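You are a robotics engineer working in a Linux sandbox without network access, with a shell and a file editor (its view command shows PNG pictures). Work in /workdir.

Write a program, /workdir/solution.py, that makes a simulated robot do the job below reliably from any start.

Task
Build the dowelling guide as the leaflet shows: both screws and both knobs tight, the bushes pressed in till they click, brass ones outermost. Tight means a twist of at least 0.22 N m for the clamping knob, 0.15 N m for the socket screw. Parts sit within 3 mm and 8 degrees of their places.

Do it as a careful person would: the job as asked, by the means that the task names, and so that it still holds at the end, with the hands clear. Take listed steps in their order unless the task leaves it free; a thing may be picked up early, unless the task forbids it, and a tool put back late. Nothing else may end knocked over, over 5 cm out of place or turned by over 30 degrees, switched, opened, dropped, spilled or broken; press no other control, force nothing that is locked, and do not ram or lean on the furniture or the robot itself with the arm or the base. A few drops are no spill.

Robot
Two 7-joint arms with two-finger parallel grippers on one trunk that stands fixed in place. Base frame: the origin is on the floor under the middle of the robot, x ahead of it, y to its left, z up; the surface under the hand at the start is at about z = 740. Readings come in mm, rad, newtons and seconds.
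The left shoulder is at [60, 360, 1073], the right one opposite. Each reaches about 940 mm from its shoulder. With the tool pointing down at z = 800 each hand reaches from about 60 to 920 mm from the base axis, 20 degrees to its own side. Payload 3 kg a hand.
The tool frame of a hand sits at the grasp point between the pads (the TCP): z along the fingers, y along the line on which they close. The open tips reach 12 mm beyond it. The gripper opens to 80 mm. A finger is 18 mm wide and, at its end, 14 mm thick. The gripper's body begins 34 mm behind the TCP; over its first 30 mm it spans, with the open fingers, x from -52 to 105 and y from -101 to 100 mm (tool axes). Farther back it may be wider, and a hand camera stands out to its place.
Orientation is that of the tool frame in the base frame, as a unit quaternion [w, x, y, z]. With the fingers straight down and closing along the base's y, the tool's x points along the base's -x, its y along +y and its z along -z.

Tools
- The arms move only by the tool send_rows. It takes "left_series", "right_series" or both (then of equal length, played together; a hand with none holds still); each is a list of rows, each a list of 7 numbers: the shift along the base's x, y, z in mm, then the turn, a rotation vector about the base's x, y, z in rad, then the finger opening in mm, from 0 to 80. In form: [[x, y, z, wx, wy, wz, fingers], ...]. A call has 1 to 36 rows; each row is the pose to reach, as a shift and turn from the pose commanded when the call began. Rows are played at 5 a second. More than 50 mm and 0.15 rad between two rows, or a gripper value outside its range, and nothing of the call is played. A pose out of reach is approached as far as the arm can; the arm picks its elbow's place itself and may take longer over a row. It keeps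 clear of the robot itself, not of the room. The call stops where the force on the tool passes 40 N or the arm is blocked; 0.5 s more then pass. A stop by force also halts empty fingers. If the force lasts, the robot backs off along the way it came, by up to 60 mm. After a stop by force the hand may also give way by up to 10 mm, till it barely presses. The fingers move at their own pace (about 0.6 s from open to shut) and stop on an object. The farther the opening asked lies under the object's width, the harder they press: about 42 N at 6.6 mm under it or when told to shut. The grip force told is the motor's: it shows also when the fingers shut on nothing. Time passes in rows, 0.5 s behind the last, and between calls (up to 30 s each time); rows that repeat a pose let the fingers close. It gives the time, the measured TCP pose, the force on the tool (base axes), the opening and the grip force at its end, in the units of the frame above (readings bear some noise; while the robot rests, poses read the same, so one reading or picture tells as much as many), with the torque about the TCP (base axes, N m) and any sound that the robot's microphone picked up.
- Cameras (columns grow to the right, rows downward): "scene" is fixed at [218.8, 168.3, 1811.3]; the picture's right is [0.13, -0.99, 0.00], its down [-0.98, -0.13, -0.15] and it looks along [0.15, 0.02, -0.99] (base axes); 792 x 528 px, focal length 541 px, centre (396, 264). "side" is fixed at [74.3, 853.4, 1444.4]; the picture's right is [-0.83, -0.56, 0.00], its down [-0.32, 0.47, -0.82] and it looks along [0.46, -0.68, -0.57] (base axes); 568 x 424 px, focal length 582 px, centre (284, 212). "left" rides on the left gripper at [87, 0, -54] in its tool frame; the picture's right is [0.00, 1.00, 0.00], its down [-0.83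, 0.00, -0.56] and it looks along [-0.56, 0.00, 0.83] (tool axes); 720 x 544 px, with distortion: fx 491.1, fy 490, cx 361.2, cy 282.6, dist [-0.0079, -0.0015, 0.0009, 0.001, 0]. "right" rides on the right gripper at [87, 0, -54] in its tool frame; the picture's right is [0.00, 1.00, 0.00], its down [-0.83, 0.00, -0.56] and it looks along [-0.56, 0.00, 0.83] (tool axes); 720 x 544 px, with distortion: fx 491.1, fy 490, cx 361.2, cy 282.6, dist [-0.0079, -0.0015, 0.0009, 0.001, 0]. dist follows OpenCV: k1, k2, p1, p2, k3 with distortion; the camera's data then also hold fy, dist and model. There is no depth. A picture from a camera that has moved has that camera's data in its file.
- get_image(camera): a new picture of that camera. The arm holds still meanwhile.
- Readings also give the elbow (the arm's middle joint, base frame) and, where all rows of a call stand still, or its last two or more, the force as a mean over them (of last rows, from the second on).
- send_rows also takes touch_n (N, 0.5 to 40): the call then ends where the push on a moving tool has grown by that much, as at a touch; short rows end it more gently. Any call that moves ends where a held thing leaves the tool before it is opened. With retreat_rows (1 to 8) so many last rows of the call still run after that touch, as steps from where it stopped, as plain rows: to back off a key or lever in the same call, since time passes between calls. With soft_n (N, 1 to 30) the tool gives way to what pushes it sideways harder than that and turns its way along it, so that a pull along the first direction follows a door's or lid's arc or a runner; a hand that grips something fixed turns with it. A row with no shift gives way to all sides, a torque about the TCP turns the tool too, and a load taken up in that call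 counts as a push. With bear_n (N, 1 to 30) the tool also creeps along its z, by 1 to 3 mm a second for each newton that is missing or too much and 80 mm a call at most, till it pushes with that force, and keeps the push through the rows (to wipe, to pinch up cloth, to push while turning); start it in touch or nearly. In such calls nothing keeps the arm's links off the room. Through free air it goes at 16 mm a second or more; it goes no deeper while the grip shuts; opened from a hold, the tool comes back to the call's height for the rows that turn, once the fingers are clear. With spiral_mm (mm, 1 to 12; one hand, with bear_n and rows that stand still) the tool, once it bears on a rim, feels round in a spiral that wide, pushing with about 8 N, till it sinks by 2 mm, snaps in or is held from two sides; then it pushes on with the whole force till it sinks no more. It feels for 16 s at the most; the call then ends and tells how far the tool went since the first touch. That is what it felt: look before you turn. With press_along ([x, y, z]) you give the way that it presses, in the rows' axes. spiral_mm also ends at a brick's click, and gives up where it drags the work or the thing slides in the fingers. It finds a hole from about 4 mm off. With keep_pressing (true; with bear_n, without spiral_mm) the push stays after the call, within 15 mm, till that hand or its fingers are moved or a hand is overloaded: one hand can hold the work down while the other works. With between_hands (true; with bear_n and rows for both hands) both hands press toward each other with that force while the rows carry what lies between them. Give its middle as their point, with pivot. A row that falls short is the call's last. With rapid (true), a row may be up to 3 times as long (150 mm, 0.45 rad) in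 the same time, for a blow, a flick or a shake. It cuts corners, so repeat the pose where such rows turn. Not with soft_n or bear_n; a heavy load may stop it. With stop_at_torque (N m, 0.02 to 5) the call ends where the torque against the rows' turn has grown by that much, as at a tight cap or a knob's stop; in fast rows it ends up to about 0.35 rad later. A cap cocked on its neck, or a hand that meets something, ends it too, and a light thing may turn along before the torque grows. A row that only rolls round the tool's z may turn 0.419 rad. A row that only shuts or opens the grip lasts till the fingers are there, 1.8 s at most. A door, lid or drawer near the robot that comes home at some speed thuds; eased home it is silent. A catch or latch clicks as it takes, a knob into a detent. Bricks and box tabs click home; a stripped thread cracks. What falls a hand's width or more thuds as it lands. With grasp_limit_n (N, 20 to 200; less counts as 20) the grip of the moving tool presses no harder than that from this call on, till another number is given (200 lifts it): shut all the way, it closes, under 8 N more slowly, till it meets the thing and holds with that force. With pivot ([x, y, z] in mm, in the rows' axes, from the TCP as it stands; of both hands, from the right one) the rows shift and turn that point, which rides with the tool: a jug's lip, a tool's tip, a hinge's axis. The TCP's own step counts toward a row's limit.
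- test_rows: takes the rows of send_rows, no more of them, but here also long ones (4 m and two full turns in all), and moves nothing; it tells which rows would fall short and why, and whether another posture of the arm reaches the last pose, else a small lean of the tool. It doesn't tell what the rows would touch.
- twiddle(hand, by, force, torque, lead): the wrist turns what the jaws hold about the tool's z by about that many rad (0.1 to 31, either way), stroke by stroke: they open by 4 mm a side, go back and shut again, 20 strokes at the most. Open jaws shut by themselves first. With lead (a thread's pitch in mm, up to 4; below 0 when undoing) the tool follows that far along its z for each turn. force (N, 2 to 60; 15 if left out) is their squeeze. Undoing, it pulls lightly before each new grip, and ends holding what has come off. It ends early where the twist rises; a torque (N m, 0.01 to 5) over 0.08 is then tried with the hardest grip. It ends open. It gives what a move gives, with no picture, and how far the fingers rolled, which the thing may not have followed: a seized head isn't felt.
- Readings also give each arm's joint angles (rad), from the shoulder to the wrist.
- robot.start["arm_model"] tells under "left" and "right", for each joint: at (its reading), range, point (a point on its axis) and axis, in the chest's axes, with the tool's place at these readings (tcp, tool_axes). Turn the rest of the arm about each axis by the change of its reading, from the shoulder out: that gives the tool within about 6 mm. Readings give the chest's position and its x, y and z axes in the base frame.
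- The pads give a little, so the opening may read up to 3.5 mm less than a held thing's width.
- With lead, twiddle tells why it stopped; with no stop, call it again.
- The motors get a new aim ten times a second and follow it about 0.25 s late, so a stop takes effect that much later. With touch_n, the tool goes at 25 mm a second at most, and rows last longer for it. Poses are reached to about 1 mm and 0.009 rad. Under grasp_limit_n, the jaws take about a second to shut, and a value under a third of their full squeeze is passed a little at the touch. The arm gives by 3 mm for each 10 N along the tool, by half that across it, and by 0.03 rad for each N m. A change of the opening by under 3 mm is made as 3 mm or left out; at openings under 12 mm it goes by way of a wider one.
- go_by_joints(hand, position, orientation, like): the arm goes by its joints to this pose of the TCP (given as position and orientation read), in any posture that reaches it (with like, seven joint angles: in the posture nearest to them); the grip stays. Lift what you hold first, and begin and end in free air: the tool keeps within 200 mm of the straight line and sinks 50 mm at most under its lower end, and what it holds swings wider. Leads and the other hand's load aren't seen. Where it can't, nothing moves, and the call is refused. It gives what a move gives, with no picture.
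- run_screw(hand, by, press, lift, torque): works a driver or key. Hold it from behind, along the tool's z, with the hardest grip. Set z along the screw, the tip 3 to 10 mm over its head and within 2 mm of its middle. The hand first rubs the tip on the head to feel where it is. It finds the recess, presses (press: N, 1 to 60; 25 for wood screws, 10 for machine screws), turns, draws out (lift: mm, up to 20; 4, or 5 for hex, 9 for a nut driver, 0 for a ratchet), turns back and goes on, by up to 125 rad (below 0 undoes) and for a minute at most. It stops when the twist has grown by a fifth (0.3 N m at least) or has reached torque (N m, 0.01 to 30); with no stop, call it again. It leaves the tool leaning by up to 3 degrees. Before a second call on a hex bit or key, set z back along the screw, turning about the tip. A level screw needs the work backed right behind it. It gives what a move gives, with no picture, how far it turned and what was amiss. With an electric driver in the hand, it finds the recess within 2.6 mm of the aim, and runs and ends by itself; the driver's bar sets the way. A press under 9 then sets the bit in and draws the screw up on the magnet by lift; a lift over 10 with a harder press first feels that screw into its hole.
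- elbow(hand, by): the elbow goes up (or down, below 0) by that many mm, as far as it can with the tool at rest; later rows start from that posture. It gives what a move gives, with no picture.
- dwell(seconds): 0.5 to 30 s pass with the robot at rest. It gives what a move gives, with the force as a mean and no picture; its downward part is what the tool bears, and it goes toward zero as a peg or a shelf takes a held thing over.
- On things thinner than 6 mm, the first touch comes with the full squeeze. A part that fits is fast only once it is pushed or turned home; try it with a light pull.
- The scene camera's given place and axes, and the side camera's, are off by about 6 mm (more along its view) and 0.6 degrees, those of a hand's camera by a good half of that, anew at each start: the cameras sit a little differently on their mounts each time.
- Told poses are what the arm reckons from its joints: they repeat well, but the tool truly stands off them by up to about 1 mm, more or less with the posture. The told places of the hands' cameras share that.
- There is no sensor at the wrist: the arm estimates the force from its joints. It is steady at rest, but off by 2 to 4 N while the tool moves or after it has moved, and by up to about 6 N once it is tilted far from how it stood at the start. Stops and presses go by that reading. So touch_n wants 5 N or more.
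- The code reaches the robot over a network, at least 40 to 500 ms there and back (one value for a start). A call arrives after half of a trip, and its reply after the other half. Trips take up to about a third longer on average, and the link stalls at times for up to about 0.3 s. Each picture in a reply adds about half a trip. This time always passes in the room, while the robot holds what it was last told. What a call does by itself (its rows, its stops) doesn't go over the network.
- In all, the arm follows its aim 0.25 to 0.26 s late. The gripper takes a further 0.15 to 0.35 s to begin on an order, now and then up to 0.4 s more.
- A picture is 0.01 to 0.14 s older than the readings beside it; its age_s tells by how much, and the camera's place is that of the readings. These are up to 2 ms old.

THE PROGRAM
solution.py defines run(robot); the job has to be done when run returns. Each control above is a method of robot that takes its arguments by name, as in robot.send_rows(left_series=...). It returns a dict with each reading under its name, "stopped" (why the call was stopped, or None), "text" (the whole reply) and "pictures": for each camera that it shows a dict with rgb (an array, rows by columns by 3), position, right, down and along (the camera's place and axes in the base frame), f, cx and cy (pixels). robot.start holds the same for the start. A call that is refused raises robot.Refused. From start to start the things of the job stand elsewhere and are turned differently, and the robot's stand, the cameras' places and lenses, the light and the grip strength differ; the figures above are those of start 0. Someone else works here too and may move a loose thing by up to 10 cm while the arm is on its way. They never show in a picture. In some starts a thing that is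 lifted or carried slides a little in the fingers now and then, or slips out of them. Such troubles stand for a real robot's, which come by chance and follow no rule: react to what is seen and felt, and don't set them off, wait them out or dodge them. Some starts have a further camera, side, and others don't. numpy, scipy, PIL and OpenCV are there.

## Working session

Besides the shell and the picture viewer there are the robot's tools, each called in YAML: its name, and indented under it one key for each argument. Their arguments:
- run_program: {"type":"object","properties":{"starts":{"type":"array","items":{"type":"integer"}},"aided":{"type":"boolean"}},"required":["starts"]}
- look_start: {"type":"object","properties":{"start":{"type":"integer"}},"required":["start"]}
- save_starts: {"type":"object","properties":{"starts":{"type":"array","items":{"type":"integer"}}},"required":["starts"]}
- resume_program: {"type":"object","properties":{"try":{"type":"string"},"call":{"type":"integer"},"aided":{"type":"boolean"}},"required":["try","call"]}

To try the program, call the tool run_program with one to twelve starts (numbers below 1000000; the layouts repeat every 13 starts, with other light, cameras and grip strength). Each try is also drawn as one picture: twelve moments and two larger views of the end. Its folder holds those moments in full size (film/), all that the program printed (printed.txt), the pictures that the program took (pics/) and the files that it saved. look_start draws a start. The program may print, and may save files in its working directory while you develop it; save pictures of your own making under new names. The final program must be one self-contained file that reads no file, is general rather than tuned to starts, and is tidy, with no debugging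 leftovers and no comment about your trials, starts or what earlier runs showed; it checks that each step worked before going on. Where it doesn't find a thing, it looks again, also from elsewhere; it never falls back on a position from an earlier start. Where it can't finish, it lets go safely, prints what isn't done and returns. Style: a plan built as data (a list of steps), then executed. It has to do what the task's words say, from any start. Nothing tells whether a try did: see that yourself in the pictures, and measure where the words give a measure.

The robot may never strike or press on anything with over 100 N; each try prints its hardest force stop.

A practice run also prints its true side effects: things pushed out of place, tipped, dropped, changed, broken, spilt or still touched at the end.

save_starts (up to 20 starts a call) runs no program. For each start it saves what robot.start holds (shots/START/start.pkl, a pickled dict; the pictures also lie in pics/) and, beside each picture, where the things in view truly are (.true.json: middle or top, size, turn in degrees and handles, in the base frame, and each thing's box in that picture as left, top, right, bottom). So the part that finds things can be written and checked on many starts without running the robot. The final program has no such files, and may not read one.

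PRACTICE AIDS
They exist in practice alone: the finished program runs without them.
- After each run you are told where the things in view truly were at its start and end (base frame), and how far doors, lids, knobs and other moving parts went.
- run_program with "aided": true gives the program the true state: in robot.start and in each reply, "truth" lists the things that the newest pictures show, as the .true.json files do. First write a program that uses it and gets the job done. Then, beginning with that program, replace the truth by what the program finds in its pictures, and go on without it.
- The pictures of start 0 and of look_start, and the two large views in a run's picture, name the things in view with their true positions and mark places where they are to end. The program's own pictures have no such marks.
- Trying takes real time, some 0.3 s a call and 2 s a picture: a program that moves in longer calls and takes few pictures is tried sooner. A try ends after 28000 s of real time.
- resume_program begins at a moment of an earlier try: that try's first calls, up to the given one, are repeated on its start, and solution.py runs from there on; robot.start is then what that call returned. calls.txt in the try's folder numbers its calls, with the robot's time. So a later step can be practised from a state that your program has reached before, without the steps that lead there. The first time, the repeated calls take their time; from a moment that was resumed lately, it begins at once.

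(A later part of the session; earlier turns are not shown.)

```bash
cd /workdir; cat src/g_find.py src/d_fit.py src/i_grasp.py
```

```text
# ---------------------------------------------------------------- finding things

SURE, LIKELY = 0.8, 0.65        # merits: to find a thing, to see a known one again
FAIR, DOUBTFUL = 0.48, 0.3      # to see a large one just where it was, to look closer


def merit(kind, pose, views, others):
    """How well edges and colour bear out that the thing is there: about 1 if it is."""
    points, matches = pose(kind.shape.sample), []
    for view in views:
        showing = ~kind.shape.hides(kind.shape.sample, pose.inv()(view.pose.p)) & shown(points, view, others)
        if showing.any():
            matches.extend(kind.paint.match(view.tints(points[showing])))
    return agreement(kind.shape, pose, views, others) / kind.clarity * min(1, sum(matches) / (0.35 * len(matches) + 1))


def facing(views, point, most=4):
    """Some of the views that show the point, from directions as different as can be."""
    left = sorted((view for view in views if view.sees(point[None], 20)[0]), key=lambda view: view.depth(point))
    chosen = left[:1]
    while len(chosen) < min(most, len(left)):
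        chosen.append(max(left, key=lambda view: min(angle(view.pose.p - point, other.pose.p - point) for other in chosen)))
    return chosen


def attitudes(kind, tilt, yaw):
    """The ways that a thing may be turned at this tilt. A long one is known to lie at about the yaw."""
    step = min(15.0, 230 / kind.shape.radius)
    if kind.shape.radius > 40:
        yaws, spins = [yaw + flip + off for flip in (0, 180) for off in np.arange(-5, 5.1, step)], [0]
    else:
        yaws = np.linspace(0, 360, 1 + int(360 / step * np.sin(np.radians(tilt))), endpoint=False)
        spins = np.arange(0, kind.period, step) if kind.period else [0]
    return [turn(Z, yaw) @ turn(Y, tilt) @ turn(Z, spin) for yaw in yaws for spin in spins]


def likeliest(finds):
    return max(finds, key=lambda find: find[0], default=(0.0, None))


def settle(kind, pose, views, ground, others):
    """Fit a thing to the views, flat on the ground if that does about as well. Tells the merit and the pose."""
    lean = 12 if kind.tumbles else 2 if kind.grips else 0.01
    pose = fit(kind.shape, pose, views, (3, 3, 2 if kind.grips else 0.01, lean, lean, 10), (6, 4, 3, 2), others)
    worth = merit(kind, pose, views, others)
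    if kind.grips and min(pose.tilt, 180 - pose.tilt) < 12 and worth > DOUBTFUL:
        flat = pose.turned(swing(pose.axis, Z * np.sign(pose.axis[2])), pose(kind.shape.middle))
        drop = ground.gap(flat(kind.shape.sample), 1)
        if abs(drop) < 5:
            flat = fit(kind.shape, flat.shifted(-drop * Z), views, (2, 2, 0.01, 0.01, 0.01, 5), (5, 3, 2), others)
            if (flat_worth := merit(kind, flat, views, others)) > worth - 0.07:
                return flat_worth + 0.02, flat
    return worth, pose


def search(kind, place, yaw, tilts, views, ground, others):
    """The best pose, and its merit, for a thing whose spot lies within about 10 mm of the place."""
    shape = kind.shape
    views = facing(views, place)
    if len(views) < 2:
        return 0.0, None
    around = ground.at(place + np.pad(lattice(*[np.linspace(-25, 25, 7)] * 2), ((0, 0), (0, 0), (0, 1))))
    levels = np.arange(around.min(), around.max() + 1.6, 3)[:12] if kind.grips else [np.median(around)]
    if kind is KEY:
        levels = np.r_[levels, TABLE + 14]
    shifts = lattice(np.arange(-10, 11, 2), np.arange(-10, 11, 2), np.subtract(levels, levels[0])).reshape(-1, 3)
    anchor = kind.landmark
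    maps, guesses = [EdgeMap(view, place, shape.radius + np.linalg.norm(anchor - shape.middle) + 20) for view in views], []
    for R in (R for tilt in tilts for R in attitudes(kind, tilt, yaw)):
        pose = Pose((*(place - R @ anchor)[:2], levels[0] - (shape.sample @ R[2]).min()), R)
        total, count = np.zeros(len(shifts)), 10
        for view, edges in zip(views, maps):
            _, pixels, normals = outline(shape, pose, view)
            total += edges.total(pixels, normals, view.project(pose(anchor) + shifts) - view.project(pose(anchor)))
            count += len(pixels)
        guesses.append((total.max() / count, pose.shifted(shifts[total.argmax()])))
    return likeliest(settle(kind, pose, views, ground, others) for _, pose in sorted(guesses, key=lambda guess: -guess[0])[:3])


def peaks(share, weight, width, length, most):
    """Where a map (cells of 2 mm) shows a patch of this size: how clearly, the cell, and the patch's yaw."""
    border = 4 + 0.1 * width
    ticks = np.arange(-int(np.hypot(width, length) / 4 + border), int(np.hypot(width, length) / 4 + border) + 1) * 2.0
    yaws, responses = np.arange(0, 180, max(4, 400 // length) if length > width else 180), []
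    for yaw in yaws:
        x, y = np.moveaxis(np.abs(lattice(ticks, ticks) @ turn(Z, yaw)[:2, :2]), -1, 0)
        outside = np.maximum(x - width / 2, y - length / 2) if length > width else np.hypot(x, y) - width / 2
        core, ring = outside <= 0, (outside > 2) * (outside <= 2 + border) * np.where(x < width / 2, length / width, 1)
        responses.append(cv2.filter2D(share.astype(np.float32), -1, core / core.sum() - ring / ring.sum()))
    best, found = np.max(responses, 0) * weight, []
    while len(found) < most and best.max() > 0.08:
        cell = np.unravel_index(best.argmax(), best.shape)
        found.append((best[cell], cell, yaws[np.argmax([response[cell] for response in responses])]))
        cv2.circle(best, cell[::-1], int(4 + length / 5), 0, -1)
    return found


class Survey:
    """Brings the world up to date from pairs of views that cover the work place."""

    def __init__(self, world, centre, pairs):
        self.world, self.centre, self.views = world, centre, [view for pair in pairs for view in pair]
        self.plan = Relief.ground_plan(2)
        clouds = [stereo(*pair) for pair in pairs]
        self.scan, points = consensus(clouds), np.vstack(clouds)
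        self.sheets = leaning_sheets(points[np.abs(Relief(self.scan).at(points, 0) - points[:, 2]) < 12])

    def run(self):
        """Keep what is still there, and search for the rest. Tells the doubtful finds, likeliest first."""
        world = self.world
        world.clutter = self.sheets
        for thing in list(world.things):
            if not thing.seated and not self.shows(thing):
                world.lose(thing)
        for kind in world.missing():
            self.find(kind, False)
        doubts = [doubt for kind in world.missing() for doubt in self.find(kind, True)]
        self.mark_clutter()
        return [Thing(kind, pose) for _, kind, pose in sorted(doubts, key=lambda doubt: -doubt[0])]

    def shows(self, thing):
        """Whether a thing is where it was, or as good as."""
        kind, views, others = self.world.looks(thing.kind), facing(self.views, thing.middle), self.world.beside(thing)
        if not views or merit(kind, thing.pose, views, others) > SURE:
            return bool(views)
        worth, pose = settle(kind, thing.pose, views, self.world.ground(), others)
        if worth > (SURE if kind.grips else LIKELY):
            self.world.update(thing, pose)
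        return thing.pose is pose

    def mark_clutter(self):
        """Clutter is what the scan shows beyond the known things and the fringes that stereo gives them."""
        self.world.clutter = self.sheets
        known = self.world.relief().heights
        blobs = ndimage.label(self.scan > cv2.dilate(known, disc(6)) + 9)[0]
        real = np.unique(blobs[self.scan > cv2.dilate(known, disc(24)) + 9])
        self.world.clutter = np.maximum(self.sheets, self.scan * np.isin(blobs, real))

    def painted(self, paint, surface, where):
        """For these cells of the surface: the share of the views that show the colour there."""
        points, total, count = np.dstack([self.plan, surface])[where], np.zeros(where.sum()), np.full(where.sum(), 0.3)
        for view in self.views:
            seen = np.flatnonzero(view.sees(points))
            for part in np.array_split(seen, 1 + len(seen) // 30000) if len(seen) else ():
                total[part] += paint.match(view.tints(points[part]))
            count[seen] += 1
        share = np.zeros(where.shape)
        share[where] = total / count
        return share

    def hints(self, kind, spot, ground, thorough):
        """Places and yaws where the thing may be: patches of its colour, and bumps that nothing explains."""
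        floor, tops = ground.at(self.plan), self.world.relief().at(self.plan, 3)
        off = np.abs(self.plan - self.centre[:2])
        near = (off < (340, 420)).all(-1) & (self.sheets[::2, ::2] <= TABLE)
        weight = near * (tops < floor + 8) * np.where((off < (240, 280)).all(-1), 1, 0.6)
        bumps = np.clip((self.scan[::2, ::2] - tops - 3) / 10, 0, 1)
        share = self.painted(kind.paint, floor + spot.height, near)
        found = peaks(share * (bumps if spot.bump else 1), weight, spot.width, spot.length, kind.count + 3)
        if thorough and kind.tumbles:
            found[1:1] = peaks(bumps * (0.3 + share), weight, 1.3 * kind.shape.radius, 1.3 * kind.shape.radius, 3)
        places = [(self.centre, 0)] * (kind is BOARD)
        for _, cell, yaw in found:
            if all(np.linalg.norm(self.plan[cell] - place[:2]) > 7 for place, _ in places):
                places.append((np.r_[self.plan[cell], floor[cell] + spot.height], yaw))
        return places

    def find(self, kind, thorough):
        """Add the things of a kind that are clearly seen. Tells the doubtful finds with their merits."""
        world, ground, looks, doubts = self.world, self.world.ground(), self.world.looks(kind), []
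        for place, yaw in (hint for spot in looks.spots for hint in self.hints(looks, spot, ground, thorough)):
            worth, pose = search(looks, place, yaw, kind.all_tilts if thorough else kind.tilts, self.views, ground, world.beside())
            if worth > SURE and world.vacant(kind, pose):
                world.add(kind, pose)
            elif worth > DOUBTFUL:
                doubts.append((worth, kind, pose))
            if kind not in world.missing():
                return []
        return doubts


# ---------------------------------------------------------------- fitting shapes to pictures

def shown(points, view, others):
    """Which points the view shows, past the other things."""
    keep = view.sees(points)
    for other in others:
        local = other.pose.inv()
        keep[keep] = ~other.shape.screens(local(points[keep]), local(view.pose.p))
    return keep


def outline(shape, pose, view, others=()):
    """The shape's edge points that the view shows: their places, pixels and normals in the picture."""
    points, tangents = shape.edges(pose.inv()(view.pose.p))
    points, tangents = pose(points), tangents @ pose.R.T
    pixels = view.project(points)
    ahead = view.project(points + tangents) - pixels
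    keep = shown(points, view, others) & (np.linalg.norm(ahead, axis=1) * view.depth(points) > 0.25 * view.focal[0])
    return points[keep], pixels[keep], unit(ahead[keep])[:, ::-1] * (1, -1)


def fit(shape, pose, views, slack, reaches=(4, 3, 2, 2), others=(), axes=np.eye(3), calibrate=False):
    """Draw the shape onto the pictures' edges. `slack` tells how far the pose may be off: mm along and degrees
    about the given axes. With `calibrate`, the mount of the views' camera is fitted as well."""
    start = pose
    stiffness = 1 / np.r_[slack[:3], np.radians(slack[3:]), [4] * 3, [0.01] * 3] ** 2
    for reach in reaches:
        middle = pose(shape.middle)
        rows, offsets, weights = [np.zeros((0, 12))], [[]], [[]]
        for view in views:
            points, pixels, normals = outline(shape, pose, view, others)
            if len(points) < 8:
                continue
            offset, contrast = view.edges_near(pixels, normals, reach)
            local = (points - view.pose.p) @ view.pose.R
            slope = normals * view.focal / local[:, 2:]
            slope = np.column_stack([slope, -(slope * local[:, :2]).sum(1) / local[:, 2]])
            pull = slope @ view.pose.R.T
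            rows.append(np.hstack([pull @ axes, np.cross(points - middle, pull) @ axes, -slope, -np.cross(local, slope)]))
            offsets.append(offset)
            weights.append(np.minimum(contrast / 0.3, 1) ** 2 * min(1, 60 / len(points)))
        size = 12 if calibrate else 6
        rows, offsets, weights = np.vstack(rows)[:, :size], np.concatenate(offsets), np.concatenate(weights)
        moved = np.r_[(middle - start(shape.middle)) @ axes, rotvec(pose.R @ start.R.T) @ axes, views[0].mount]
        step = np.zeros(size)
        for scale in (reach, reach / 2, reach / 4, reach / 5):
            trusted = rows.T * weights / (1 + ((offsets - rows @ step) / scale) ** 2)
            step = np.linalg.solve(trusted @ rows + np.diag(stiffness[:size]),
                                   trusted @ offsets - (stiffness * moved)[:size])
        pose = pose.turned(rot(axes @ step[3:6]), middle).shifted(axes @ step[:3])
        if calibrate:
            for view in views:
                view.remount(moved[6:] + step[6:])
    return pose


def agreement(shape, pose, views, others=()):
    """The share of the shape's edges that the pictures bear out, from 0 to 1. Edges of all directions count alike."""
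    marks, counts = np.zeros(4), np.full(4, 1e-3)
    for view in views:
        points, pixels, normals = outline(shape, pose, view, others)
        if len(points) >= 8:
            tolerance = max(1.0, 0.25 * view.focal[0] / view.depth(points).mean())
            offset, contrast = view.edges_near(pixels, normals, 2 * tolerance)
            direction = np.round(np.arctan2(normals[:, 1], normals[:, 0]) * 4 / np.pi).astype(int) % 4
            marks += np.bincount(direction, np.minimum(contrast / 0.3, 1) * np.exp(-0.5 * (offset / tolerance) ** 2), 4)
            counts += np.bincount(direction, minlength=4)
    return float(np.average((marks / counts) ** 0.5, weights=np.minimum(counts, counts.sum() / 10)) ** 2)


# ---------------------------------------------------------------- choosing how to hold things

BODY = np.array([((-25, -101, -46), (25, 101, PALM)), ((-32, -103, -110), (32, 103, -46)), ((-53, -18, -86), (-28, 18, -44)),
                 ((30, -17, -72), (106, 17, -41)), ((-52, -52, -250), (52, 52, -110))], float)     # boxes in the tool frame
ROOMS = ((0, 12, 4, 8), (3, 8, 2.5, 6), (7, 5, 1.5, 5), (20, 5, 1.5, 1))    # cost, the jaws' play, margins of fingers and body


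def finger_boxes(width, opening):
    """The room that the fingers pass through between that width and that opening."""
    return np.array([np.sort([(-half, side * width / 2, rear), (half, side * (opening / 2 + thickness), front)], axis=0)
                     for side in (1, -1)
                     for half, thickness, rear, front in ((9, 14, -8, TIP), (9.7, 19, -20, -8), (10.5, 26, PALM, -20))])


def box_skins(boxes, spacing):
    """Points on the boxes' sides and front faces."""
    skins = []
    for low, high in boxes:
        points = lattice(*(np.linspace(a, b, 2 + int((b - a) / step)) for a, b, step in zip(low, high, spacing))).reshape(-1, 3)
        skins.append(points[(points[:, :2] == low[:2]).any(1) | (points == high).any(1)])
    return np.vstack(skins)


def box_distance(points, boxes):
    beyond = np.maximum(boxes[:, None, 0] - points, points - boxes[:, None, 1])
    return float(np.linalg.norm(np.maximum(beyond, 0), axis=2).min())


BODY_SKIN = box_skins(BODY, (10, 10, 22))


@cache
def finger_skin(width, opening):
    return box_skins(finger_boxes(width, opening), (3.1, 3.1, 6.5))


def has_room(relief, R, places, width, opening, margin, body_margin, sparse=1):
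    """For each of the TCP's places: whether the fingers and the gripper's body stay clear of the relief."""
    fingers, body = (places[..., None, :] + skin[::sparse] @ R.T for skin in (finger_skin(width, opening), BODY_SKIN))
    return (relief.gap(fingers, margin) > 0.6) & (relief.gap(body, body_margin) > 0.7 * body_margin)


def roomiest(relief, tool, width, extra=0):
    """How far the fingers can open round a thing of that width, and a cost for how tight that is."""
    for cost, play, *margins in ROOMS:
        if has_room(relief, tool.R, tool.p, width, width + play + extra, *margins):
            return cost, width + play + extra
    return np.inf, None


@dataclass(frozen=True, eq=False)
class Holds:
    """The ways to take a grip from one direction: the tool's rotation and its places, in the frame of the grip, whose
    x is the line on which the jaws close. Each place has a cost, and a way by which the fingers had better sink."""
    grip: Grip
    frames: list
    R: np.ndarray
    places: np.ndarray
    costs: np.ndarray
    sinks: np.ndarray


@cache
def holds(kind):
    found = []
    for grip in kind.grips:
        middle = (grip.low + grip.high) / 2 * Z
        turns = [turn(Z, side) for side in grip.sides] or [turn(Y, 90), turn(Y, -90)]
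        frames = [Pose(middle + slide * Y, R) for slide in sorted(grip.slides, key=abs) for R in turns]
        height = grip.high - grip.low if grip.sides else grip.span
        patch = lattice([0], np.linspace(-0.5, 0.5, 9) * grip.span, np.linspace(-0.5, 0.5, 21) * height).reshape(-1, 3)
        for swivel in np.arange(0, 360, 7.5):
            R = turn(X, swivel) @ np.column_stack([Y, X, -Z])
            touch, skin = patch @ R, frames[0].inv()(kind.shape.skin[::3]) @ R
            wide = skin[np.abs(skin[:, 1]) > grip.width / 2 + 1]
            options = []
            for u, depth in lattice(np.arange(-12.5, 13, 2.5), np.arange(1.3, 25)).reshape(-1, 2):
                v = TIP - depth - touch[:, 2].min()
                x, z = touch[:, 0] + u, touch[:, 2] + v
                on = (np.abs(x) <= 9) & (z >= PAD) & (z <= TIP)
                free = v + min(wide[np.abs(wide[:, 0] + u) < 10.8, 2].min(initial=99) - TIP - 1.5,
                               skin[np.abs(skin[:, 0] + u) < 30, 2].min() - PALM - 4)
                if on.mean() >= 0.14 and free >= 0:
                    bite, spare = TIP - z[on].mean(), skin[:, 2].max() + v - TIP
                    cost = (8 * (1 - on.mean()) + 0.4 * abs(x[on].mean()) + 0.1 * abs(u) + 0.8 * max(0, 3 - spare)
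                            + 1.5 * max(0, 5 - bite) + 4 * max(0, 3 - bite) + 25 * (bite < 1.5 and not grip.thin)
                            + 0.1 * abs(bite - 8))
                    options.append((-R @ (u, 0, v), cost, np.clip(5 - bite, 0, free)))
            if options:
                found.append(Holds(grip, frames, R, *map(np.array, zip(*sorted(options, key=lambda option: option[1])))))
    return found


@dataclass
class Move:
    """A hand's pose for taking or putting a thing, its opening there, and a cost for how awkward that is.
    `held` is the tool's pose in the thing's frame while the fingers are shut on it, `width` apart.
    In taking, they go `sink` mm further if the ground lets them."""
    cost: float = np.inf
    hand: Hand = None
    tool: Pose = None
    held: Pose = None
    opening: float = None
    width: float = None
    sink: float = 0.0


def cheapest(moves):
    return min(moves, key=lambda move: move.cost, default=Move())


def picking(relief, hands, thing, wanted, onward, shunned, bound):
    """The best way to take a thing with a wanted tool rotation (in the thing's frame) at a cost under the bound.
    onward(hand, tool in the thing's frame, width) is the cost of going on from there."""
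    options, best, known, least = [], Move(bound), {}, 0
    for group in holds(thing.kind):
        for frame in group.frames:
            local = frame.R @ group.R
            if not wanted(local) or (thing.pose.R @ local)[2, 2] > -0.5:
                continue
            for skew in (0, -8, 8, -16, 16):
                tool = Pose(thing.pose(frame.p), thing.pose.R @ local @ turn(X, skew))
                lean = 180 - tool.tilt
                cost = 0.15 * lean + 0.35 * abs(skew) + 0.1 * abs(frame.p[1]) + 6 * sum(angle(tool.R[:, 1], y) < 20 for y in shunned)
                options += [(cost + hand.effort(tool), hand, group, frame, tool, skew) for hand in hands if lean < 48]
    for cost, hand, group, frame, tool, skew in sorted(options, key=lambda option: option[0] + option[2].costs[0]):
        if cost + group.costs[0] + least >= best.cost:
            break
        width, extra = group.grip.width, abs(skew) // 2
        places = tool.p + group.places @ group.R @ tool.R.T
        for k in np.flatnonzero(has_room(relief, tool.R, places, width, width + 5 + extra, 1.5, 1, sparse=7)):
            if cost + group.costs[k] + least >= best.cost:
                break
            key, place = (hand, group, k, frame.p[1], skew * group.grip.thin), Pose(places[k], tool.R)
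            if cost + group.costs[k] + known.get(key, least) < best.cost:
                tightness, opening = roomiest(relief, place, width, extra)
                held = thing.pose.inv() @ place if group.grip.thin else frame @ Pose(group.places[k], group.R)
                if tightness < np.inf and key not in known:
                    known[key] = onward(hand, held, width)
                if (total := cost + group.costs[k] + tightness + known.get(key, 0)) < best.cost:
                    best, least = Move(total, hand, place, held, opening, width, group.sinks[k]), min(known.values())
    return best


def putting(relief, hand, goals, held, width, most_lean):
    """The best of the goals for a thing in whose frame the tool stands at `held`."""
    tools = [(0.3 * (180 - tool.tilt) + hand.effort(tool), tool) for tool in (goal @ held for goal in goals)
             if 180 - tool.tilt <= most_lean]
    best = Move()
    for cost, tool in sorted(tools, key=lambda entry: entry[0]):
        if cost < best.cost:
            tightness, opening = roomiest(relief, tool, width)
            best = cheapest([best, Move(cost + tightness, hand, tool, held, opening, width)])
    return best


def hands_apart(given, given_width, taken, taken_width):
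    """Whether two hands, at these poses, can come to a thing and leave it without touching each other."""
    fingers, boxes = finger_skin(taken_width, taken_width + 10), finger_boxes(given_width, given_width + 10)
    if box_distance((given.inv() @ taken)(fingers[::9]), boxes) < 2:
        return False
    for come, leave in ((0, 0), (15, 0), (0, 15), (40, 0), (0, 40), (80, 0), (0, 80)):
        local = backed(given, leave).inv() @ backed(taken, come)
        if (box_distance(local(fingers), boxes) < 2 or box_distance(local(fingers[::3]), BODY) < 6
                or box_distance(local(BODY_SKIN), np.vstack([boxes, BODY])) < 8):
            return False
    return True


@cache
def meeting(giver, taker, relative, barred):
    """A cost and the giver's pose for passing a thing on. `relative` is the taker's rotation vector in the giver's
    frame; the answer holds as long as the same poses are barred."""
    place, relative, options = (440, 0, 975), rot(relative), [(np.inf, None)]
    spread = np.radians(angle(Z, relative @ Z) / 2)
    for swivel in (0, -18, 18, -32, 32):
        across, down = turn(Z, swivel) @ Y * np.sin(spread) * giver.side, -Z * np.cos(spread)
        start = swing(Z, down - across)
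        for pose in (Pose(place, start @ turn(Z, roll)) for roll in range(0, 360, 10)):
            if angle(pose.R @ relative @ Z, down + across) < 12 and (effort := giver.effort(pose)) < np.inf:
                options.append((0.1 * abs(swivel) + effort + taker.effort(pose @ Pose(R=relative)), pose))
    return min(options, key=lambda option: option[0])


def passing(giver, given, width, takes):
    """The first of the other hand's takes that can be done, with its pose in the air."""
    for take in takes:
        if angle(given.axis, take.held.axis) > 72:
            relative = given.inv() @ take.held
            cost, air = meeting(giver, take.hand, tuple(rotvec(relative.R).round(2)), (*giver.barred, *take.hand.barred))
            if air and hands_apart(given, width, take.held, take.width):
                return replace(take, cost=take.cost + cost, tool=air @ relative)
    return Move()


def straight_takes(relief, hand, kind, goals):
    """The ways for a hand to hold a thing along its axis such that it can put it at one of the goals."""
    takes = []
    for group in holds(kind):
        if abs(group.R[2, 2]) > 0.999 and group.grip.sides:
            for place, cost in zip(group.places, group.costs):
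                tool, width = Pose(place, group.R), group.grip.width
                if abs(place[1]) < 1 and putting(relief, hand, goals, group.frames[0] @ tool, width, 2).tool:
                    takes += [Move(cost + 0.1 * abs(frame.p[1]), hand, None, frame @ tool, width + 10, width)
                              for frame in group.frames[::1 if kind.period else 2]]
    return sorted(takes, key=lambda take: take.cost)


def tip_presses(hands, spot):
    """Costs, hands and poses in which the lowest part of the shut finger tips is at the spot."""
    presses, leans = [], [np.eye(3)] + [turn(turn(Z, way) @ X, lean) for lean in (12, 26) for way in range(0, 360, 45)]
    for R in (upright(yaw) @ lean for yaw in range(0, 360, 15) for lean in leans):
        ticks = [[-half * np.sign(rise)] if abs(rise) > 0.02 else [0, -0.6 * half, 0.6 * half] for rise, half in zip(R[2], (8, 13))]
        for x, y in lattice(*ticks).reshape(-1, 2):
            tool = Pose(spot - R @ (x, y, TIP), R)
            presses += [(0.3 * (180 - tool.tilt) + 0.3 * np.hypot(x, y) + hand.effort(tool), hand, tool) for hand in hands]
    return [press for press in presses if press[0] < np.inf]


def drags(fixed, relief, hands, thing):
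    """Ways to slide a thing along with the finger tips on its top: a cost, the hand, its first pose and the shift.
    The thing keeps off the fixed relief, the hand off the whole one."""
    skin, steps = thing.pose(thing.shape.skin), np.arange(0, 101, 4)
    tops = skin[skin[:, 2] > skin[:, 2].max() - 0.8]

    def tightness(tool, shifts=0):
        rooms = (cost for cost, _, *margins in ROOMS if has_room(relief, tool.R, tool.p + shifts, 0, 0, *margins, sparse=2).all())
        return next(rooms, np.inf)

    @cache
    def presses(*spot):
        found = [(cost + tightness(tool), cost, hand, tool) for cost, hand, tool in tip_presses(hands, spot)]
        return sorted((press for press in found if press[0] < np.inf), key=lambda press: press[0])[:150]

    for way in (turn(Z, yaw) @ X for yaw in range(0, 360, 10)):
        gaps = np.array([np.percentile(skin[::5, 2] - fixed.at(skin[::5] + step * way, 1), 1) for step in steps])
        free = steps[np.logical_and.accumulate((gaps > min(gaps[:2].max(), 0) - 1.5) & (gaps < max(gaps[0], 0) + 2))]
        spot = np.round(tops[tops @ way > (tops @ way).max() - 24].mean(0))
        for length in (length for length in (free.max(initial=0), 0.55 * free.max(initial=0)) if length > 12):
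            best = (np.inf,)
            for least, cost, hand, tool in presses(*spot):
                if least < best[0] and (cost := cost + tightness(tool, np.linspace(0, length, 12)[:, None] * way)) < best[0]:
                    best = cost, hand, tool
            if best[1:]:
                yield best[0] + 0.05 * length, *best[1:], length * way
```

```bash
cd /workdir; cat src/h_hand.py; cat scratch/dev.py; cat scratch/v2.py; cat scratch/sh.py; cat scratch/u9.py
```

```text
# ---------------------------------------------------------------- hands

DOWN = np.diag([-1.0, 1.0, -1.0])   # fingers down, camera on the robot's side
TIP, PAD, PALM = 12.0, -6.5, -34.5  # along the tool's z: the finger tips, the pads' rear edge, the gripper's body


class Trouble(Exception):
    """A step did not go as planned."""


class OutOfReach(Trouble):
    """The arm cannot make a planned move. Nothing has been upset."""


def upright(yaw):
    return turn(Z, yaw) @ DOWN


def tool_yaw(pose):
    R = pose.R @ DOWN
    return heading((R[0, 0] + R[1, 1], R[1, 0] - R[0, 1]))


def backed(pose, distance):
    return pose.shifted(-distance * pose.axis)


def viewpoint(target, distance, yaw, lean):
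    """The tool pose from which the hand camera shows the target a little above its picture's middle."""
    R = turn(Z, yaw) @ turn(Y, lean) @ DOWN
    return Pose(target - R @ CAMERA(distance * unit([0, -0.1, 1])), R)


class Hand:
    """One arm with its gripper and camera. `load` is the thing that it holds, `grasp` its pose in the tool frame."""

    def __init__(self, robot, readings, name):
        self.robot, self.readings, self.name = robot, readings, name
        self.side = 1 if name == "left" else -1
        self.shoulder = np.add(readings["chest position"], robot.start["arm_model"][name]["point"][0])
        self.mount, self.bias, self.white = np.zeros(6), np.zeros(3), np.array([0.11, 0.23])
        self.opening = min(self.width, 80.0)
        self.load, self.grasp, self.load_width = None, None, 0.0
        self.home = Pose((440, 470 * self.side, 1040), DOWN)
        self.barred = []        # poses that the arm has turned out not to reach in this step
        self.clicked = False    # whether a click was heard in this step

    @property
    def pose(self):
        w, x, y, z = self.readings[self.name + "_orientation"]
        return Pose(self.readings[self.name + "_position"] + self.bias, Rotation.from_quat([x, y, z, w]).as_matrix())

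    @property
    def width(self):
        return float(self.readings[self.name + "_grip_width"])

    @property
    def wound_up(self):
        return np.abs(self.readings[self.name + "_joint angles"])[[0, 2, 4]].max() > 0.8

    @property
    def twist(self):
        return float(self.readings[self.name + "_torque"][2])

    @property
    def push(self):
        return float(self.readings[self.name + "_force"][2])

    def posture(self, pose):
        """The arm at a pose, its elbow up: the wrist's distance from the shoulder, how far the tool is bent down from
        the forearm and aside (degrees), and the yaw at which the last joint stands in the middle of its range."""
        axis, flange = pose.axis, pose.p - 207 * pose.axis - self.shoulder
        forearm = flange * (1, 1, 0)
        for _ in range(2):
            wrist = flange - 88 * unit(forearm - (forearm @ axis) * axis)
            reach, outward = np.linalg.norm(wrist), unit(wrist * (1, 1, 0))
            dip = np.arccos(np.clip((reach ** 2 + 47600) / (786 * reach), -1, 1)) - np.arcsin(wrist[2] / reach) + 0.21
            forearm, inward = np.cos(dip) * outward - np.sin(dip) * Z, -np.sin(dip) * outward - np.cos(dip) * Z
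        down, aside = np.degrees([np.arctan2(axis @ inward, axis @ forearm), np.arcsin(axis[:2] @ (-outward[1], outward[0]))])
        offset = forearm - (forearm @ axis) * axis
        return reach, down, aside, heading(offset + offset[2] / (1 - axis[2]) * axis) - 45 * self.side

    def mid_yaw(self, place):
        return self.posture(Pose(place, DOWN))[3]

    def yaw(self, pose):
        """The pose's yaw, counted the way that the wrist winds."""
        middle = self.posture(pose)[3]
        return middle + wrap(tool_yaw(pose) - middle)

    def effort(self, pose):
        """A cost for how near the pose is to the arm's limits."""
        reach, down, aside, middle = self.posture(pose)
        bend, wound = np.hypot(max(down, 0), aside), abs(wrap(tool_yaw(pose) - middle))
        barred = any(near(pose, other, 50, 15) for other in self.barred)
        if barred or not 235 < reach < 690 or down < -12 and abs(aside) < 52 or wound > 148:
            return np.inf
        return (0.02 * max(0, reach - 470) + 0.1 * max(0, 290 - reach) + 0.15 * np.clip(30 - down, 0, 50) + 0.8 * max(0, 15 - bend)
                + 4 * (wound / 148) ** 4)

    def between(self, a, b, step):
        """Poses from a to b, turning the way that the wrist allows."""
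        lean_a, lean_b = (rotvec(swing(-Z, pose.axis)) for pose in (a, b))
        yaw_a, yaw_b = self.yaw(a), self.yaw(b)
        if np.linalg.norm(rotvec(b.R @ a.R.T)) < 0.3:
            yaw_b = yaw_a + wrap(yaw_b - yaw_a)
        sweep = np.linalg.norm(lean_b - lean_a) + abs(np.radians(yaw_b - yaw_a))
        count = max(1, int(np.ceil(max(np.linalg.norm(b.p - a.p) / step, sweep / 0.135))))
        return [Pose(a.p + t * (b.p - a.p), rot(lean_a + t * (lean_b - lean_a)) @ upright(yaw_a + t * (yaw_b - yaw_a)))
                for t in np.arange(1, count + 1) / count]

    def path(self, legs):
        """Each leg is a pose and the length of the rows towards it."""
        starts = [self.pose] + [pose for pose, _ in legs]
        return [pose for start, leg in zip(starts, legs) if not near(start, leg[0], 0.5, 0.3)
                for pose in self.between(start, *leg)] + starts[-1:]

    def reaches(self, legs):
        poses = self.path(legs)
        rows = self.rows(poses[::-1][::1 + len(poses) // 36][::-1])
        return "fall short" not in self.call("test_rows", **{self.name + "_series": rows})["text"]

    def rows(self, poses):
        """The poses as shifts and turns from here. Turns run on past half a circle."""
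        now, rows, last = self.pose, [], np.zeros(3)
        for pose in poses:
            short = rotvec(pose.R @ now.R.T)
            last = min((short, short - 2 * np.pi * unit(short)), key=lambda vector: np.linalg.norm(vector - last))
            rows.append([float(v) for v in (*(pose.p - now.p), *last, self.opening)])
        return rows

    def call(self, control, **arguments):
        """Use a control of the robot; what the hand holds goes along."""
        try:
            reply = getattr(self.robot, control)(**arguments)
        except self.robot.Refused as refusal:
            raise Trouble(f"{control} was refused: {refusal}") from None
        self.readings.update(reply)
        self.clicked |= any(sound in reply["text"] for sound in ("snap", "click"))
        if self.load:
            self.load.pose = self.pose @ self.grasp
            if "left the tool" in reply["text"] or self.width < 0.5 * self.load_width:
                lost, self.load = self.load, None
                raise Trouble(f"the {lost.kind.name} slipped out of the {self.name} hand")
        return reply

    def play(self, poses, **options):
        """Send the poses as rows. Tells why they ended early, if they did."""
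        while poses:
            reply = self.call("send_rows", **{self.name + "_series": self.rows(poses[:36])}, **options)
            poses = poses[36:]
            if reply["stopped"] or "out of reach" in reply["text"]:
                return reply["stopped"] or "out of reach"
        return None

    def go(self, *legs):
        """Move through free air."""
        goal = legs[-1][0]
        for _ in range(2):
            stop = self.play(self.path(legs))
            if stop:
                break
            if near(self.pose, goal, 2, 1.2):
                return
            legs = [(goal, 8)]
        raise Trouble(f"the {self.name} hand did not get to its place: {stop or 'it stays off its aim'}")

    def feel(self, goal, force=7, step=5):
        """Move slowly to the goal, or till something pushes back twice. Tells whether something did."""
        for _ in range(2):
            if not self.play(self.between(self.pose, goal, step) + [goal], touch_n=force):
                return False
        return True

    def fingers(self, opening, squeeze=200):
        self.opening = float(np.clip(opening, 0, 80))
        self.play([self.pose], grasp_limit_n=squeeze)

    def unwind(self):
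        """Go home by the joints, into a posture that leaves them all much room."""
        self.call("go_by_joints", hand=self.name, position=(self.home.p - self.bias).tolist(), orientation=[0, 0, 1, 0],
                  like=[0, -0.4, 0, 2.6, 0, 0.95, -0.3])

    def as_obstacle(self):
        fingers = (Prism(oblong(20, 18, 0, side * (self.width / 2 + 9)), PALM, TIP + 1) for side in (1, -1))
        return Thing(replace(BOARD, shape=Shape(8, *fingers)), self.pose)

    def look(self):
        return View(self.call("get_image", camera=self.name)["pictures"][self.name], self)


# ---- development helpers
import pickle, time, traceback, builtins
np.set_printoptions(suppress=True, linewidth=200, precision=1)
cv2.setNumThreads(1)
_F=open('trace.txt','w')
def note(*a):
    builtins.print(*a,file=_F); _F.flush()
class Enough(BaseException): pass
TROUBLES=5; LIMIT=2400; _NT=[0]
def print(*a):
    builtins.print(*a); note('PRINT',*a)
    _NT[0]+=1
    if _NT[0]>=TROUBLES: raise Enough()
NAMES={'work board':'board','base':'guide base','stand':'stand','washer rest':'rest','guide plate':'blue','stop bar':'stop bar','hex key':'hex key','knob':'knob','socket screw':'socket screw','washer':'wide washer','brass bush':'brass','steel bush':'steel','spacer':'spacer'}
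class Spy:
    def __init__(s, robot):
        s.t0=time.time(); s.r=robot; s.start=robot.start; s.Refused=robot.Refused; s.st=dict(robot.start); s.truth=robot.start.get('truth'); s.n=0; s.cell=None; s.tag=''; s.pics=open('log.pkl','wb'); s.np=0
    def __getattr__(s,name):
        f=getattr(s.r,name)
        def g(**kw):
            if time.time()-s.t0>LIMIT: raise Enough()
            r=f(**kw); s.n+=1
            if r.get('truth') is not None: s.truth=r['truth']
            if name=='get_image':
                pic=dict(r['pictures'][kw['camera']]); pic['png']=cv2.imencode('.jpg',pic.pop('rgb'),[1,97,cv2.IMWRITE_JPEG_SAMPLING_FACTOR,cv2.IMWRITE_JPEG_SAMPLING_FACTOR_444])[1]
                h=s.cell.hands[kw['camera']=='right']
                fr=[x.name for x in traceback.extract_stack()[-4:-3]]
                pickle.dump(dict(n=s.n,tag=fr[0],cam=kw['camera'],pic=pic,truth=r.get('truth'),cal=(h.mount,h.bias,h.white),world=dump(s.cell),st={k:v for k,v in s.st.items() if k not in('pictures','text','truth','arm_model')}),s.pics); s.pics.flush()
                note(f'   #{s.n} pic {s.np} {kw["camera"]} {fr[0]}'); s.np+=1
                return r
            if name=='test_rows':
                if 'fall short' in r['text']: note(f"   #{s.n} test",r['text'][:200])
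                return r
            extra=[l[:260] for l in r['text'].split('\n') if not l.startswith(('t:','left_','right_','chest','stops so far','left joints','right joints'))]
            s.st.update(r)
            hs=[kw['hand']] if 'hand' in kw else [h for h in('left','right') if h+'_series' in kw] or ['left','right']
            o={k:(round(v,2) if isinstance(v,float) else v) for k,v in kw.items() if not k.endswith('_series') and k not in('hand','position','orientation','like') and v!=200}
            for h in hs[:1]:
                note(f"   #{s.n} {r['t']} {name[:4]} {h[0]} {len(kw.get(h+'_series',[]))} {o or ''} p{r[h+'_position']} F{r[h+'_force']} T{r[h+'_torque'][2]} w{r[h+'_grip_width']}",extra or '')
            return r
        return g
    def err(s,th):
        c=[t for t in s.truth or [] if NAMES[th.kind.name] in t['name']]
        if not c: return ''
        t=min(c,key=lambda t:np.linalg.norm(t['centre']-th.middle)); return f"err{th.middle-t['centre']} yaw {t['yaw']} tilt {t['tilt']}"
def dump(cell):
    return [(t.kind.name,t.pose.p,t.pose.R,t.seated,[h.name for h in cell.hands if h.load is t]) for t in cell.world.things]
def say(th): return f"{th.kind.name} {th.middle} yaw {th.pose.yaw:.1f} tilt {th.pose.tilt:.1f} {SPY.err(th)}"
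_merit=merit; MERITS=[]
def merit(*a):
    m=_merit(*a); MERITS.append(round(float(m),2)); return m
def _wrap(name,tell):
    f=getattr(Cell,name)
    def g(self,*a,**k):
        t=time.process_time(); n=len(MERITS); pre=a[0].middle if a and isinstance(a[0],Thing) else None
        try: r=f(self,*a,**k)
        except Trouble: note(name,'RAISED',MERITS[n:][-6:]); raise
        note(name,tell(self,r,*a),'' if pre is None else f'moved {a[0].middle-pre}',MERITS[n:][-6:] or '',f'cpu {time.process_time()-t:.1f}'); return r
    setattr(Cell,name,g)
def _mv(m): return f"cost {m.cost:.1f} {m.hand.name} p{m.tool.p} lean {180-m.tool.tilt:.0f} yaw {m.hand.yaw(m.tool):.0f} held{m.held.p} psi {180-m.held.tilt:.0f} w {m.width} o {m.opening}" if m.tool else 'NONE'
_wrap('refit',lambda c,r,th,*a:f'{r} {say(th)}')
_wrap('inspect',lambda c,r,th,*a:f'{r} {say(th)}')
_wrap('refit_load',lambda c,r,h,*v:f'{say(h.load)} grasp {h.grasp(h.load.shape.middle)} rot {angle(h.grasp.axis,-Z):.1f}')
_wrap('plan_pick',lambda c,r,*a:_mv(r))
_wrap('plan_put',lambda c,r,*a:_mv(r))
_wrap('hand_over',lambda c,r,g,t:_mv(t))
_wrap('set_aside',lambda c,r,*a:'')
_wrap('plan_drag',lambda c,r,*a:r and f'{r[0].name} {r[1].p} lean {180-r[1].tilt:.0f} shift {r[2]}')
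_wrap('calibrate',lambda c,r:[(h.mount[:3],np.degrees(h.mount[3:]),h.bias,h.white.round(2).tolist()) for h in c.hands])
_wrap('survey',lambda c,r,*a:'\n      '.join(['']+[say(t) for t in c.world.things]))
_tl=thread_left
def thread_left(cell,hand,seat):
    n=len(MERITS)
    try: r=_tl(cell,hand,seat)
    except Trouble: note('thread_left RAISED',MERITS[n:][-6:]); raise
    note(f'thread_left {r:.2f}',say(occupant(cell,seat)),MERITS[n:][-4:]); return r
def save_state(cell,done):
    pickle.dump(dict(done=done,n=SPY.n,world=dump(cell),clutter=cell.world.clutter[::1].astype(np.float16),centre=cell.centre,surveys=cell.surveys,key=getattr(cell,'key_seat',None) and cell.key_seat.yaw,
        hands=[(h.mount,h.bias,h.white,h.opening,h.load_width,None if h.load is None else (h.grasp.p,h.grasp.R)) for h in cell.hands]),open(f'state{done}.pkl','wb'))
def load_state(cell,path):
    S=pickle.load(open(path,'rb')); KN={k.name:k for k in KINDS}
    cell.world.clutter=S['clutter'].astype(np.float32); cell.centre=S['centre']; cell.surveys=S['surveys']; cell.key_seat=Seat(KEY,STAND,(0,65,2),20,lean=3,yaw=S['key'])
    for h,(h.mount,h.bias,h.white,h.opening,h.load_width,g) in zip(cell.hands,S['hands']): h.grasp=g and Pose(*g)
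    for n,p,R,seated,held in S['world']:
        cell.world.things.append(Thing(KN[n],Pose(p,R),seated))
        for h in cell.hands:
            if h.name in held: h.load=cell.world.things[-1]
    SPY.n=S['n']; return S['done']
RESUME=None; UNTIL=99; SKIP=()
_attempt=attempt; _run=run
def run(robot):
    global SPY,attempt
    T0=time.time(); SPY=Spy(robot); first=0
    if RESUME:
        SPY.start=dict(robot.start); SPY.start.update(robot.dwell(seconds=0.5)); SPY.start.setdefault('arm_model',{'left':{'point':[[60,360,0]]},'right':{'point':[[60,-360,0]]}}); SPY.st.update(SPY.start)
    init=Cell.__init__
    def init2(self,r):
        nonlocal first
        init(self,r); SPY.cell=self
        if RESUME: first=load_state(self,RESUME); SPY.n+=1
    Cell.__init__=init2; count=[0]
    def attempt(cell,title,*a):
        k=count[0]; count[0]+=1
        if k<first or k>=UNTIL or k in SKIP: return True
        note(f'STEP {k} {title} call {SPY.n} t {SPY.st["t"]} real {time.time()-T0:.0f}')
        if k: save_state(cell,k)
        r=_attempt(cell,title,*a)
        if k+1==UNTIL: save_state(cell,k+1)
        return r
    try: _run(SPY)
    except Enough: note('ENOUGH')
    except Exception: builtins.print(traceback.format_exc()[-1500:]); note(traceback.format_exc())
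    builtins.print(f'last step {count[0]-1 if count[0]<len(PLAN) else min(UNTIL,len(PLAN))} calls {SPY.n} sim {SPY.st["t"]} real {time.time()-T0:.0f} cpu {time.process_time():.0f}')
import sys,glob,time,pickle; sys.path.insert(0,'/workdir/scratch')
from lv import sheet
import cv2; cv2.setNumThreads(1)
for f in sorted(glob.glob('/workdir/src/[a-z]_*.py')): exec(compile(open(f).read(),f,'exec'))
from types import SimpleNamespace as NS
np.set_printoptions(suppress=True,linewidth=200,precision=2)
KN={k.name:k for k in KINDS}
NAMES={'work board':'board','base':'guide base','stand':'stand','washer rest':'rest','guide plate':'blue','stop bar':'stop bar','hex key':'hex key','knob':'knob','socket screw':'socket screw','washer':'wide washer','brass bush':'brass','steel bush':'steel','spacer':'spacer'}
def draw(v,shape,pose,s=3,pad=15,size=None,others=()):
    P,uv,_=outline(shape,pose,v,others)
    if len(P)<2: return np.zeros((10,10,3),np.uint8)
    lo=np.maximum(uv.min(0).astype(int)-pad,0); hi=np.minimum(uv.max(0).astype(int)+pad,(v.width,v.height))
    if (hi<=lo+2).any(): return np.zeros((10,10,3),np.uint8)
    if size: s=size/max(hi-lo)
    im=cv2.resize(v.rgb[lo[1]:hi[1],lo[0]:hi[0]],None,fx=s,fy=s,interpolation=cv2.INTER_CUBIC)
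    for q in ((uv-lo+0.5)*s-0.5): cv2.circle(im,(int(round(q[0]*16)),int(round(q[1]*16))),10,(0,255,0),-1,cv2.LINE_AA,4)
    return im
def rundir(run): return (glob.glob(f'/workdir/runs/{run}') or glob.glob(f'/workdir/runs/{run}*'))[0]
def load(run):
    f=open(rundir(run)+'/log.pkl','rb'); L=[]
    while True:
        try: L.append(pickle.load(f))
        except Exception: return L
def mkview(l,cal=None):
    pic=dict(l['pic']); pic['rgb']=cv2.imdecode(pic.pop('png'),1); m,b,w=cal or l['cal']
    v=View(pic,NS(width=l['st'][l['cam']+'_grip_width'],mount=m,bias=b,white=w)); v.cam=l['cam']; v.tag=l['tag']; return v
def mkworld(dump,clutter=None):
    w=World(); w.things=[Thing(KN[n],Pose(p,R),s) for n,p,R,s,h in dump]
    if clutter is not None: w.clutter=clutter.astype(np.float32)
    return w
def truths(L):
    T={}
    for l in L:
        for t in l['truth'] or []: T[(t['name'],tuple(np.round(np.array(t['centre'])/8)))]=t
    return list(T.values())
def err(th,T):
    c=[t for t in T if NAMES[th.kind.name] in t['name']]
    if not c: return ''
    t=min(c,key=lambda t:np.linalg.norm(t['centre']-th.middle)); return f"err{(th.middle-t['centre']).round(1)} yaw {t['yaw']} tilt {t['tilt']}"
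def say(th,T=()): return f"{th.kind.name:13s} {th.middle.round(1)} yaw {th.pose.yaw:.1f} tilt {th.pose.tilt:.1f} {err(th,T)}"
def mkcell(run,k):
    S=pickle.load(open(f'{rundir(run)}/state{k}.pkl','rb')); st=pickle.load(open('/workdir/shots/0/start.pkl','rb'))
    cell=Cell(NS(start=st)); cell.world=mkworld(S['world'],S['clutter']); cell.centre=S['centre']; return cell
def save(name,ims,cols=4,size=None):
    h=max(i.shape[0] for i in ims); w=max(i.shape[1] for i in ims); rows=-(-len(ims)//cols)
    out=np.zeros((rows*h,cols*w,3),np.uint8)
    for k,i in enumerate(ims): out[k//cols*h:k//cols*h+i.shape[0],k%cols*w:k%cols*w+i.shape[1]]=i
    if size: out=cv2.resize(out,None,fx=size/out.shape[1],fy=size/out.shape[1],interpolation=cv2.INTER_AREA)
    cv2.imwrite(f'/workdir/scratch/{name}.png',out[...,::-1])
def relimg(h):
    im=cv2.applyColorMap(np.clip((h-740)*3,0,255).astype(np.uint8),cv2.COLORMAP_TURBO)[...,::-1]
    return im[100:800,100:1200][::-1,::-1]
def pairsof(run,k):
    L=load(run); V=[mkview(l) for l in L if l['tag']=='photograph'][16*k:16*k+16]
    return L,list(zip(V[::2],V[1::2]))
# usage: sh.py run:pic[:kind] ...  overlay of the held (or named) thing as known when the picture was taken
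exec(open('/workdir/scratch/v2.py').read())
ims=[]; LL={}
for arg in sys.argv[1:]:
    run,k,*kind=arg.split(':'); L=LL.setdefault(run,None) or load(run); LL[run]=L; l=L[int(k)]; v=mkview(l)
    if kind and kind[0]=='all':
        im=v.rgb.copy()
        for n,p,R,s,h in l['world']:
            for q in outline(KN[n].shape,Pose(p,R),v)[1]: cv2.circle(im,(int(round(q[0]*16)),int(round(q[1]*16))),10,(0,255,0),-1,cv2.LINE_AA,4)
        ims.append(im); continue
    c=[(n,Pose(p,R)) for n,p,R,s,h in l['world'] if (kind[0] in n if kind else h)]
    n,pose=min(c,key=lambda c:np.linalg.norm(c[1].p-v.tool.p))
    mid=pose(KN[n].shape.middle); r=int(1.5*KN[n].shape.radius*v.focal[0]/v.depth(mid)); q=v.project(mid).astype(int)
    pad=np.pad(v.rgb,((r,r),(r,r),(0,0))); q=np.clip(q,0,(v.width,v.height)); S=400/(2*r)
    im=cv2.resize(pad[q[1]:q[1]+2*r,q[0]:q[0]+2*r],(400,400),interpolation=cv2.INTER_CUBIC)
    im=(255*(im/255.)**0.7).astype(np.uint8)
    for u in (outline(KN[n].shape,pose,v)[1]-q+r+0.5)*S-0.5: cv2.circle(im,(int(round(u[0]*16)),int(round(u[1]*16))),14,(0,255,0),-1,cv2.LINE_AA,4)
    cv2.putText(im,arg[-12:],(4,14),0,0.5,(255,0,0)); ims.append(im)
save('o',ims,cols=2 if ims[0].shape[0]>400 else min(4,len(ims)))
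exec(open('/workdir/scratch/v2.py').read())
def _mv(m): return f"cost {m.cost:5.1f} {m.hand.name:5s} lean {180-m.tool.tilt:.0f} yaw {m.hand.yaw(m.tool):.0f} held{m.held.p.round(1)} psi {180-m.held.tilt:.0f} w {m.width} o {m.opening}" if m.tool else 'NONE'
cell=mkcell(sys.argv[1],int(sys.argv[2])); w=cell.world; seat=PLAN[int(sys.argv[2])][2]
for th in w.loose(seat.kind):
    print(say(th),_mv(cell.plan_pick(th,seat)))
    if p:=cell.plan_drag(th):
        was=th.pose; h,tool,sh=p; th.pose=th.pose.shifted(sh); print('     drag',h.name,tool.p.round(),f'lean {180-tool.tilt:.0f} yaw {h.yaw(tool):.0f}',sh.round(),_mv(cell.plan_pick(th,seat))); th.pose=was
    else: print('no drag')
h=w.relief().heights[350:620,340:470]; im=cv2.applyColorMap(np.clip((h-740)*4,0,255).astype(np.uint8),cv2.COLORMAP_TURBO)[::-1,::-1]; cv2.imwrite('scratch/o.png',cv2.resize(im,None,fx=3,fy=3,interpolation=0))
```

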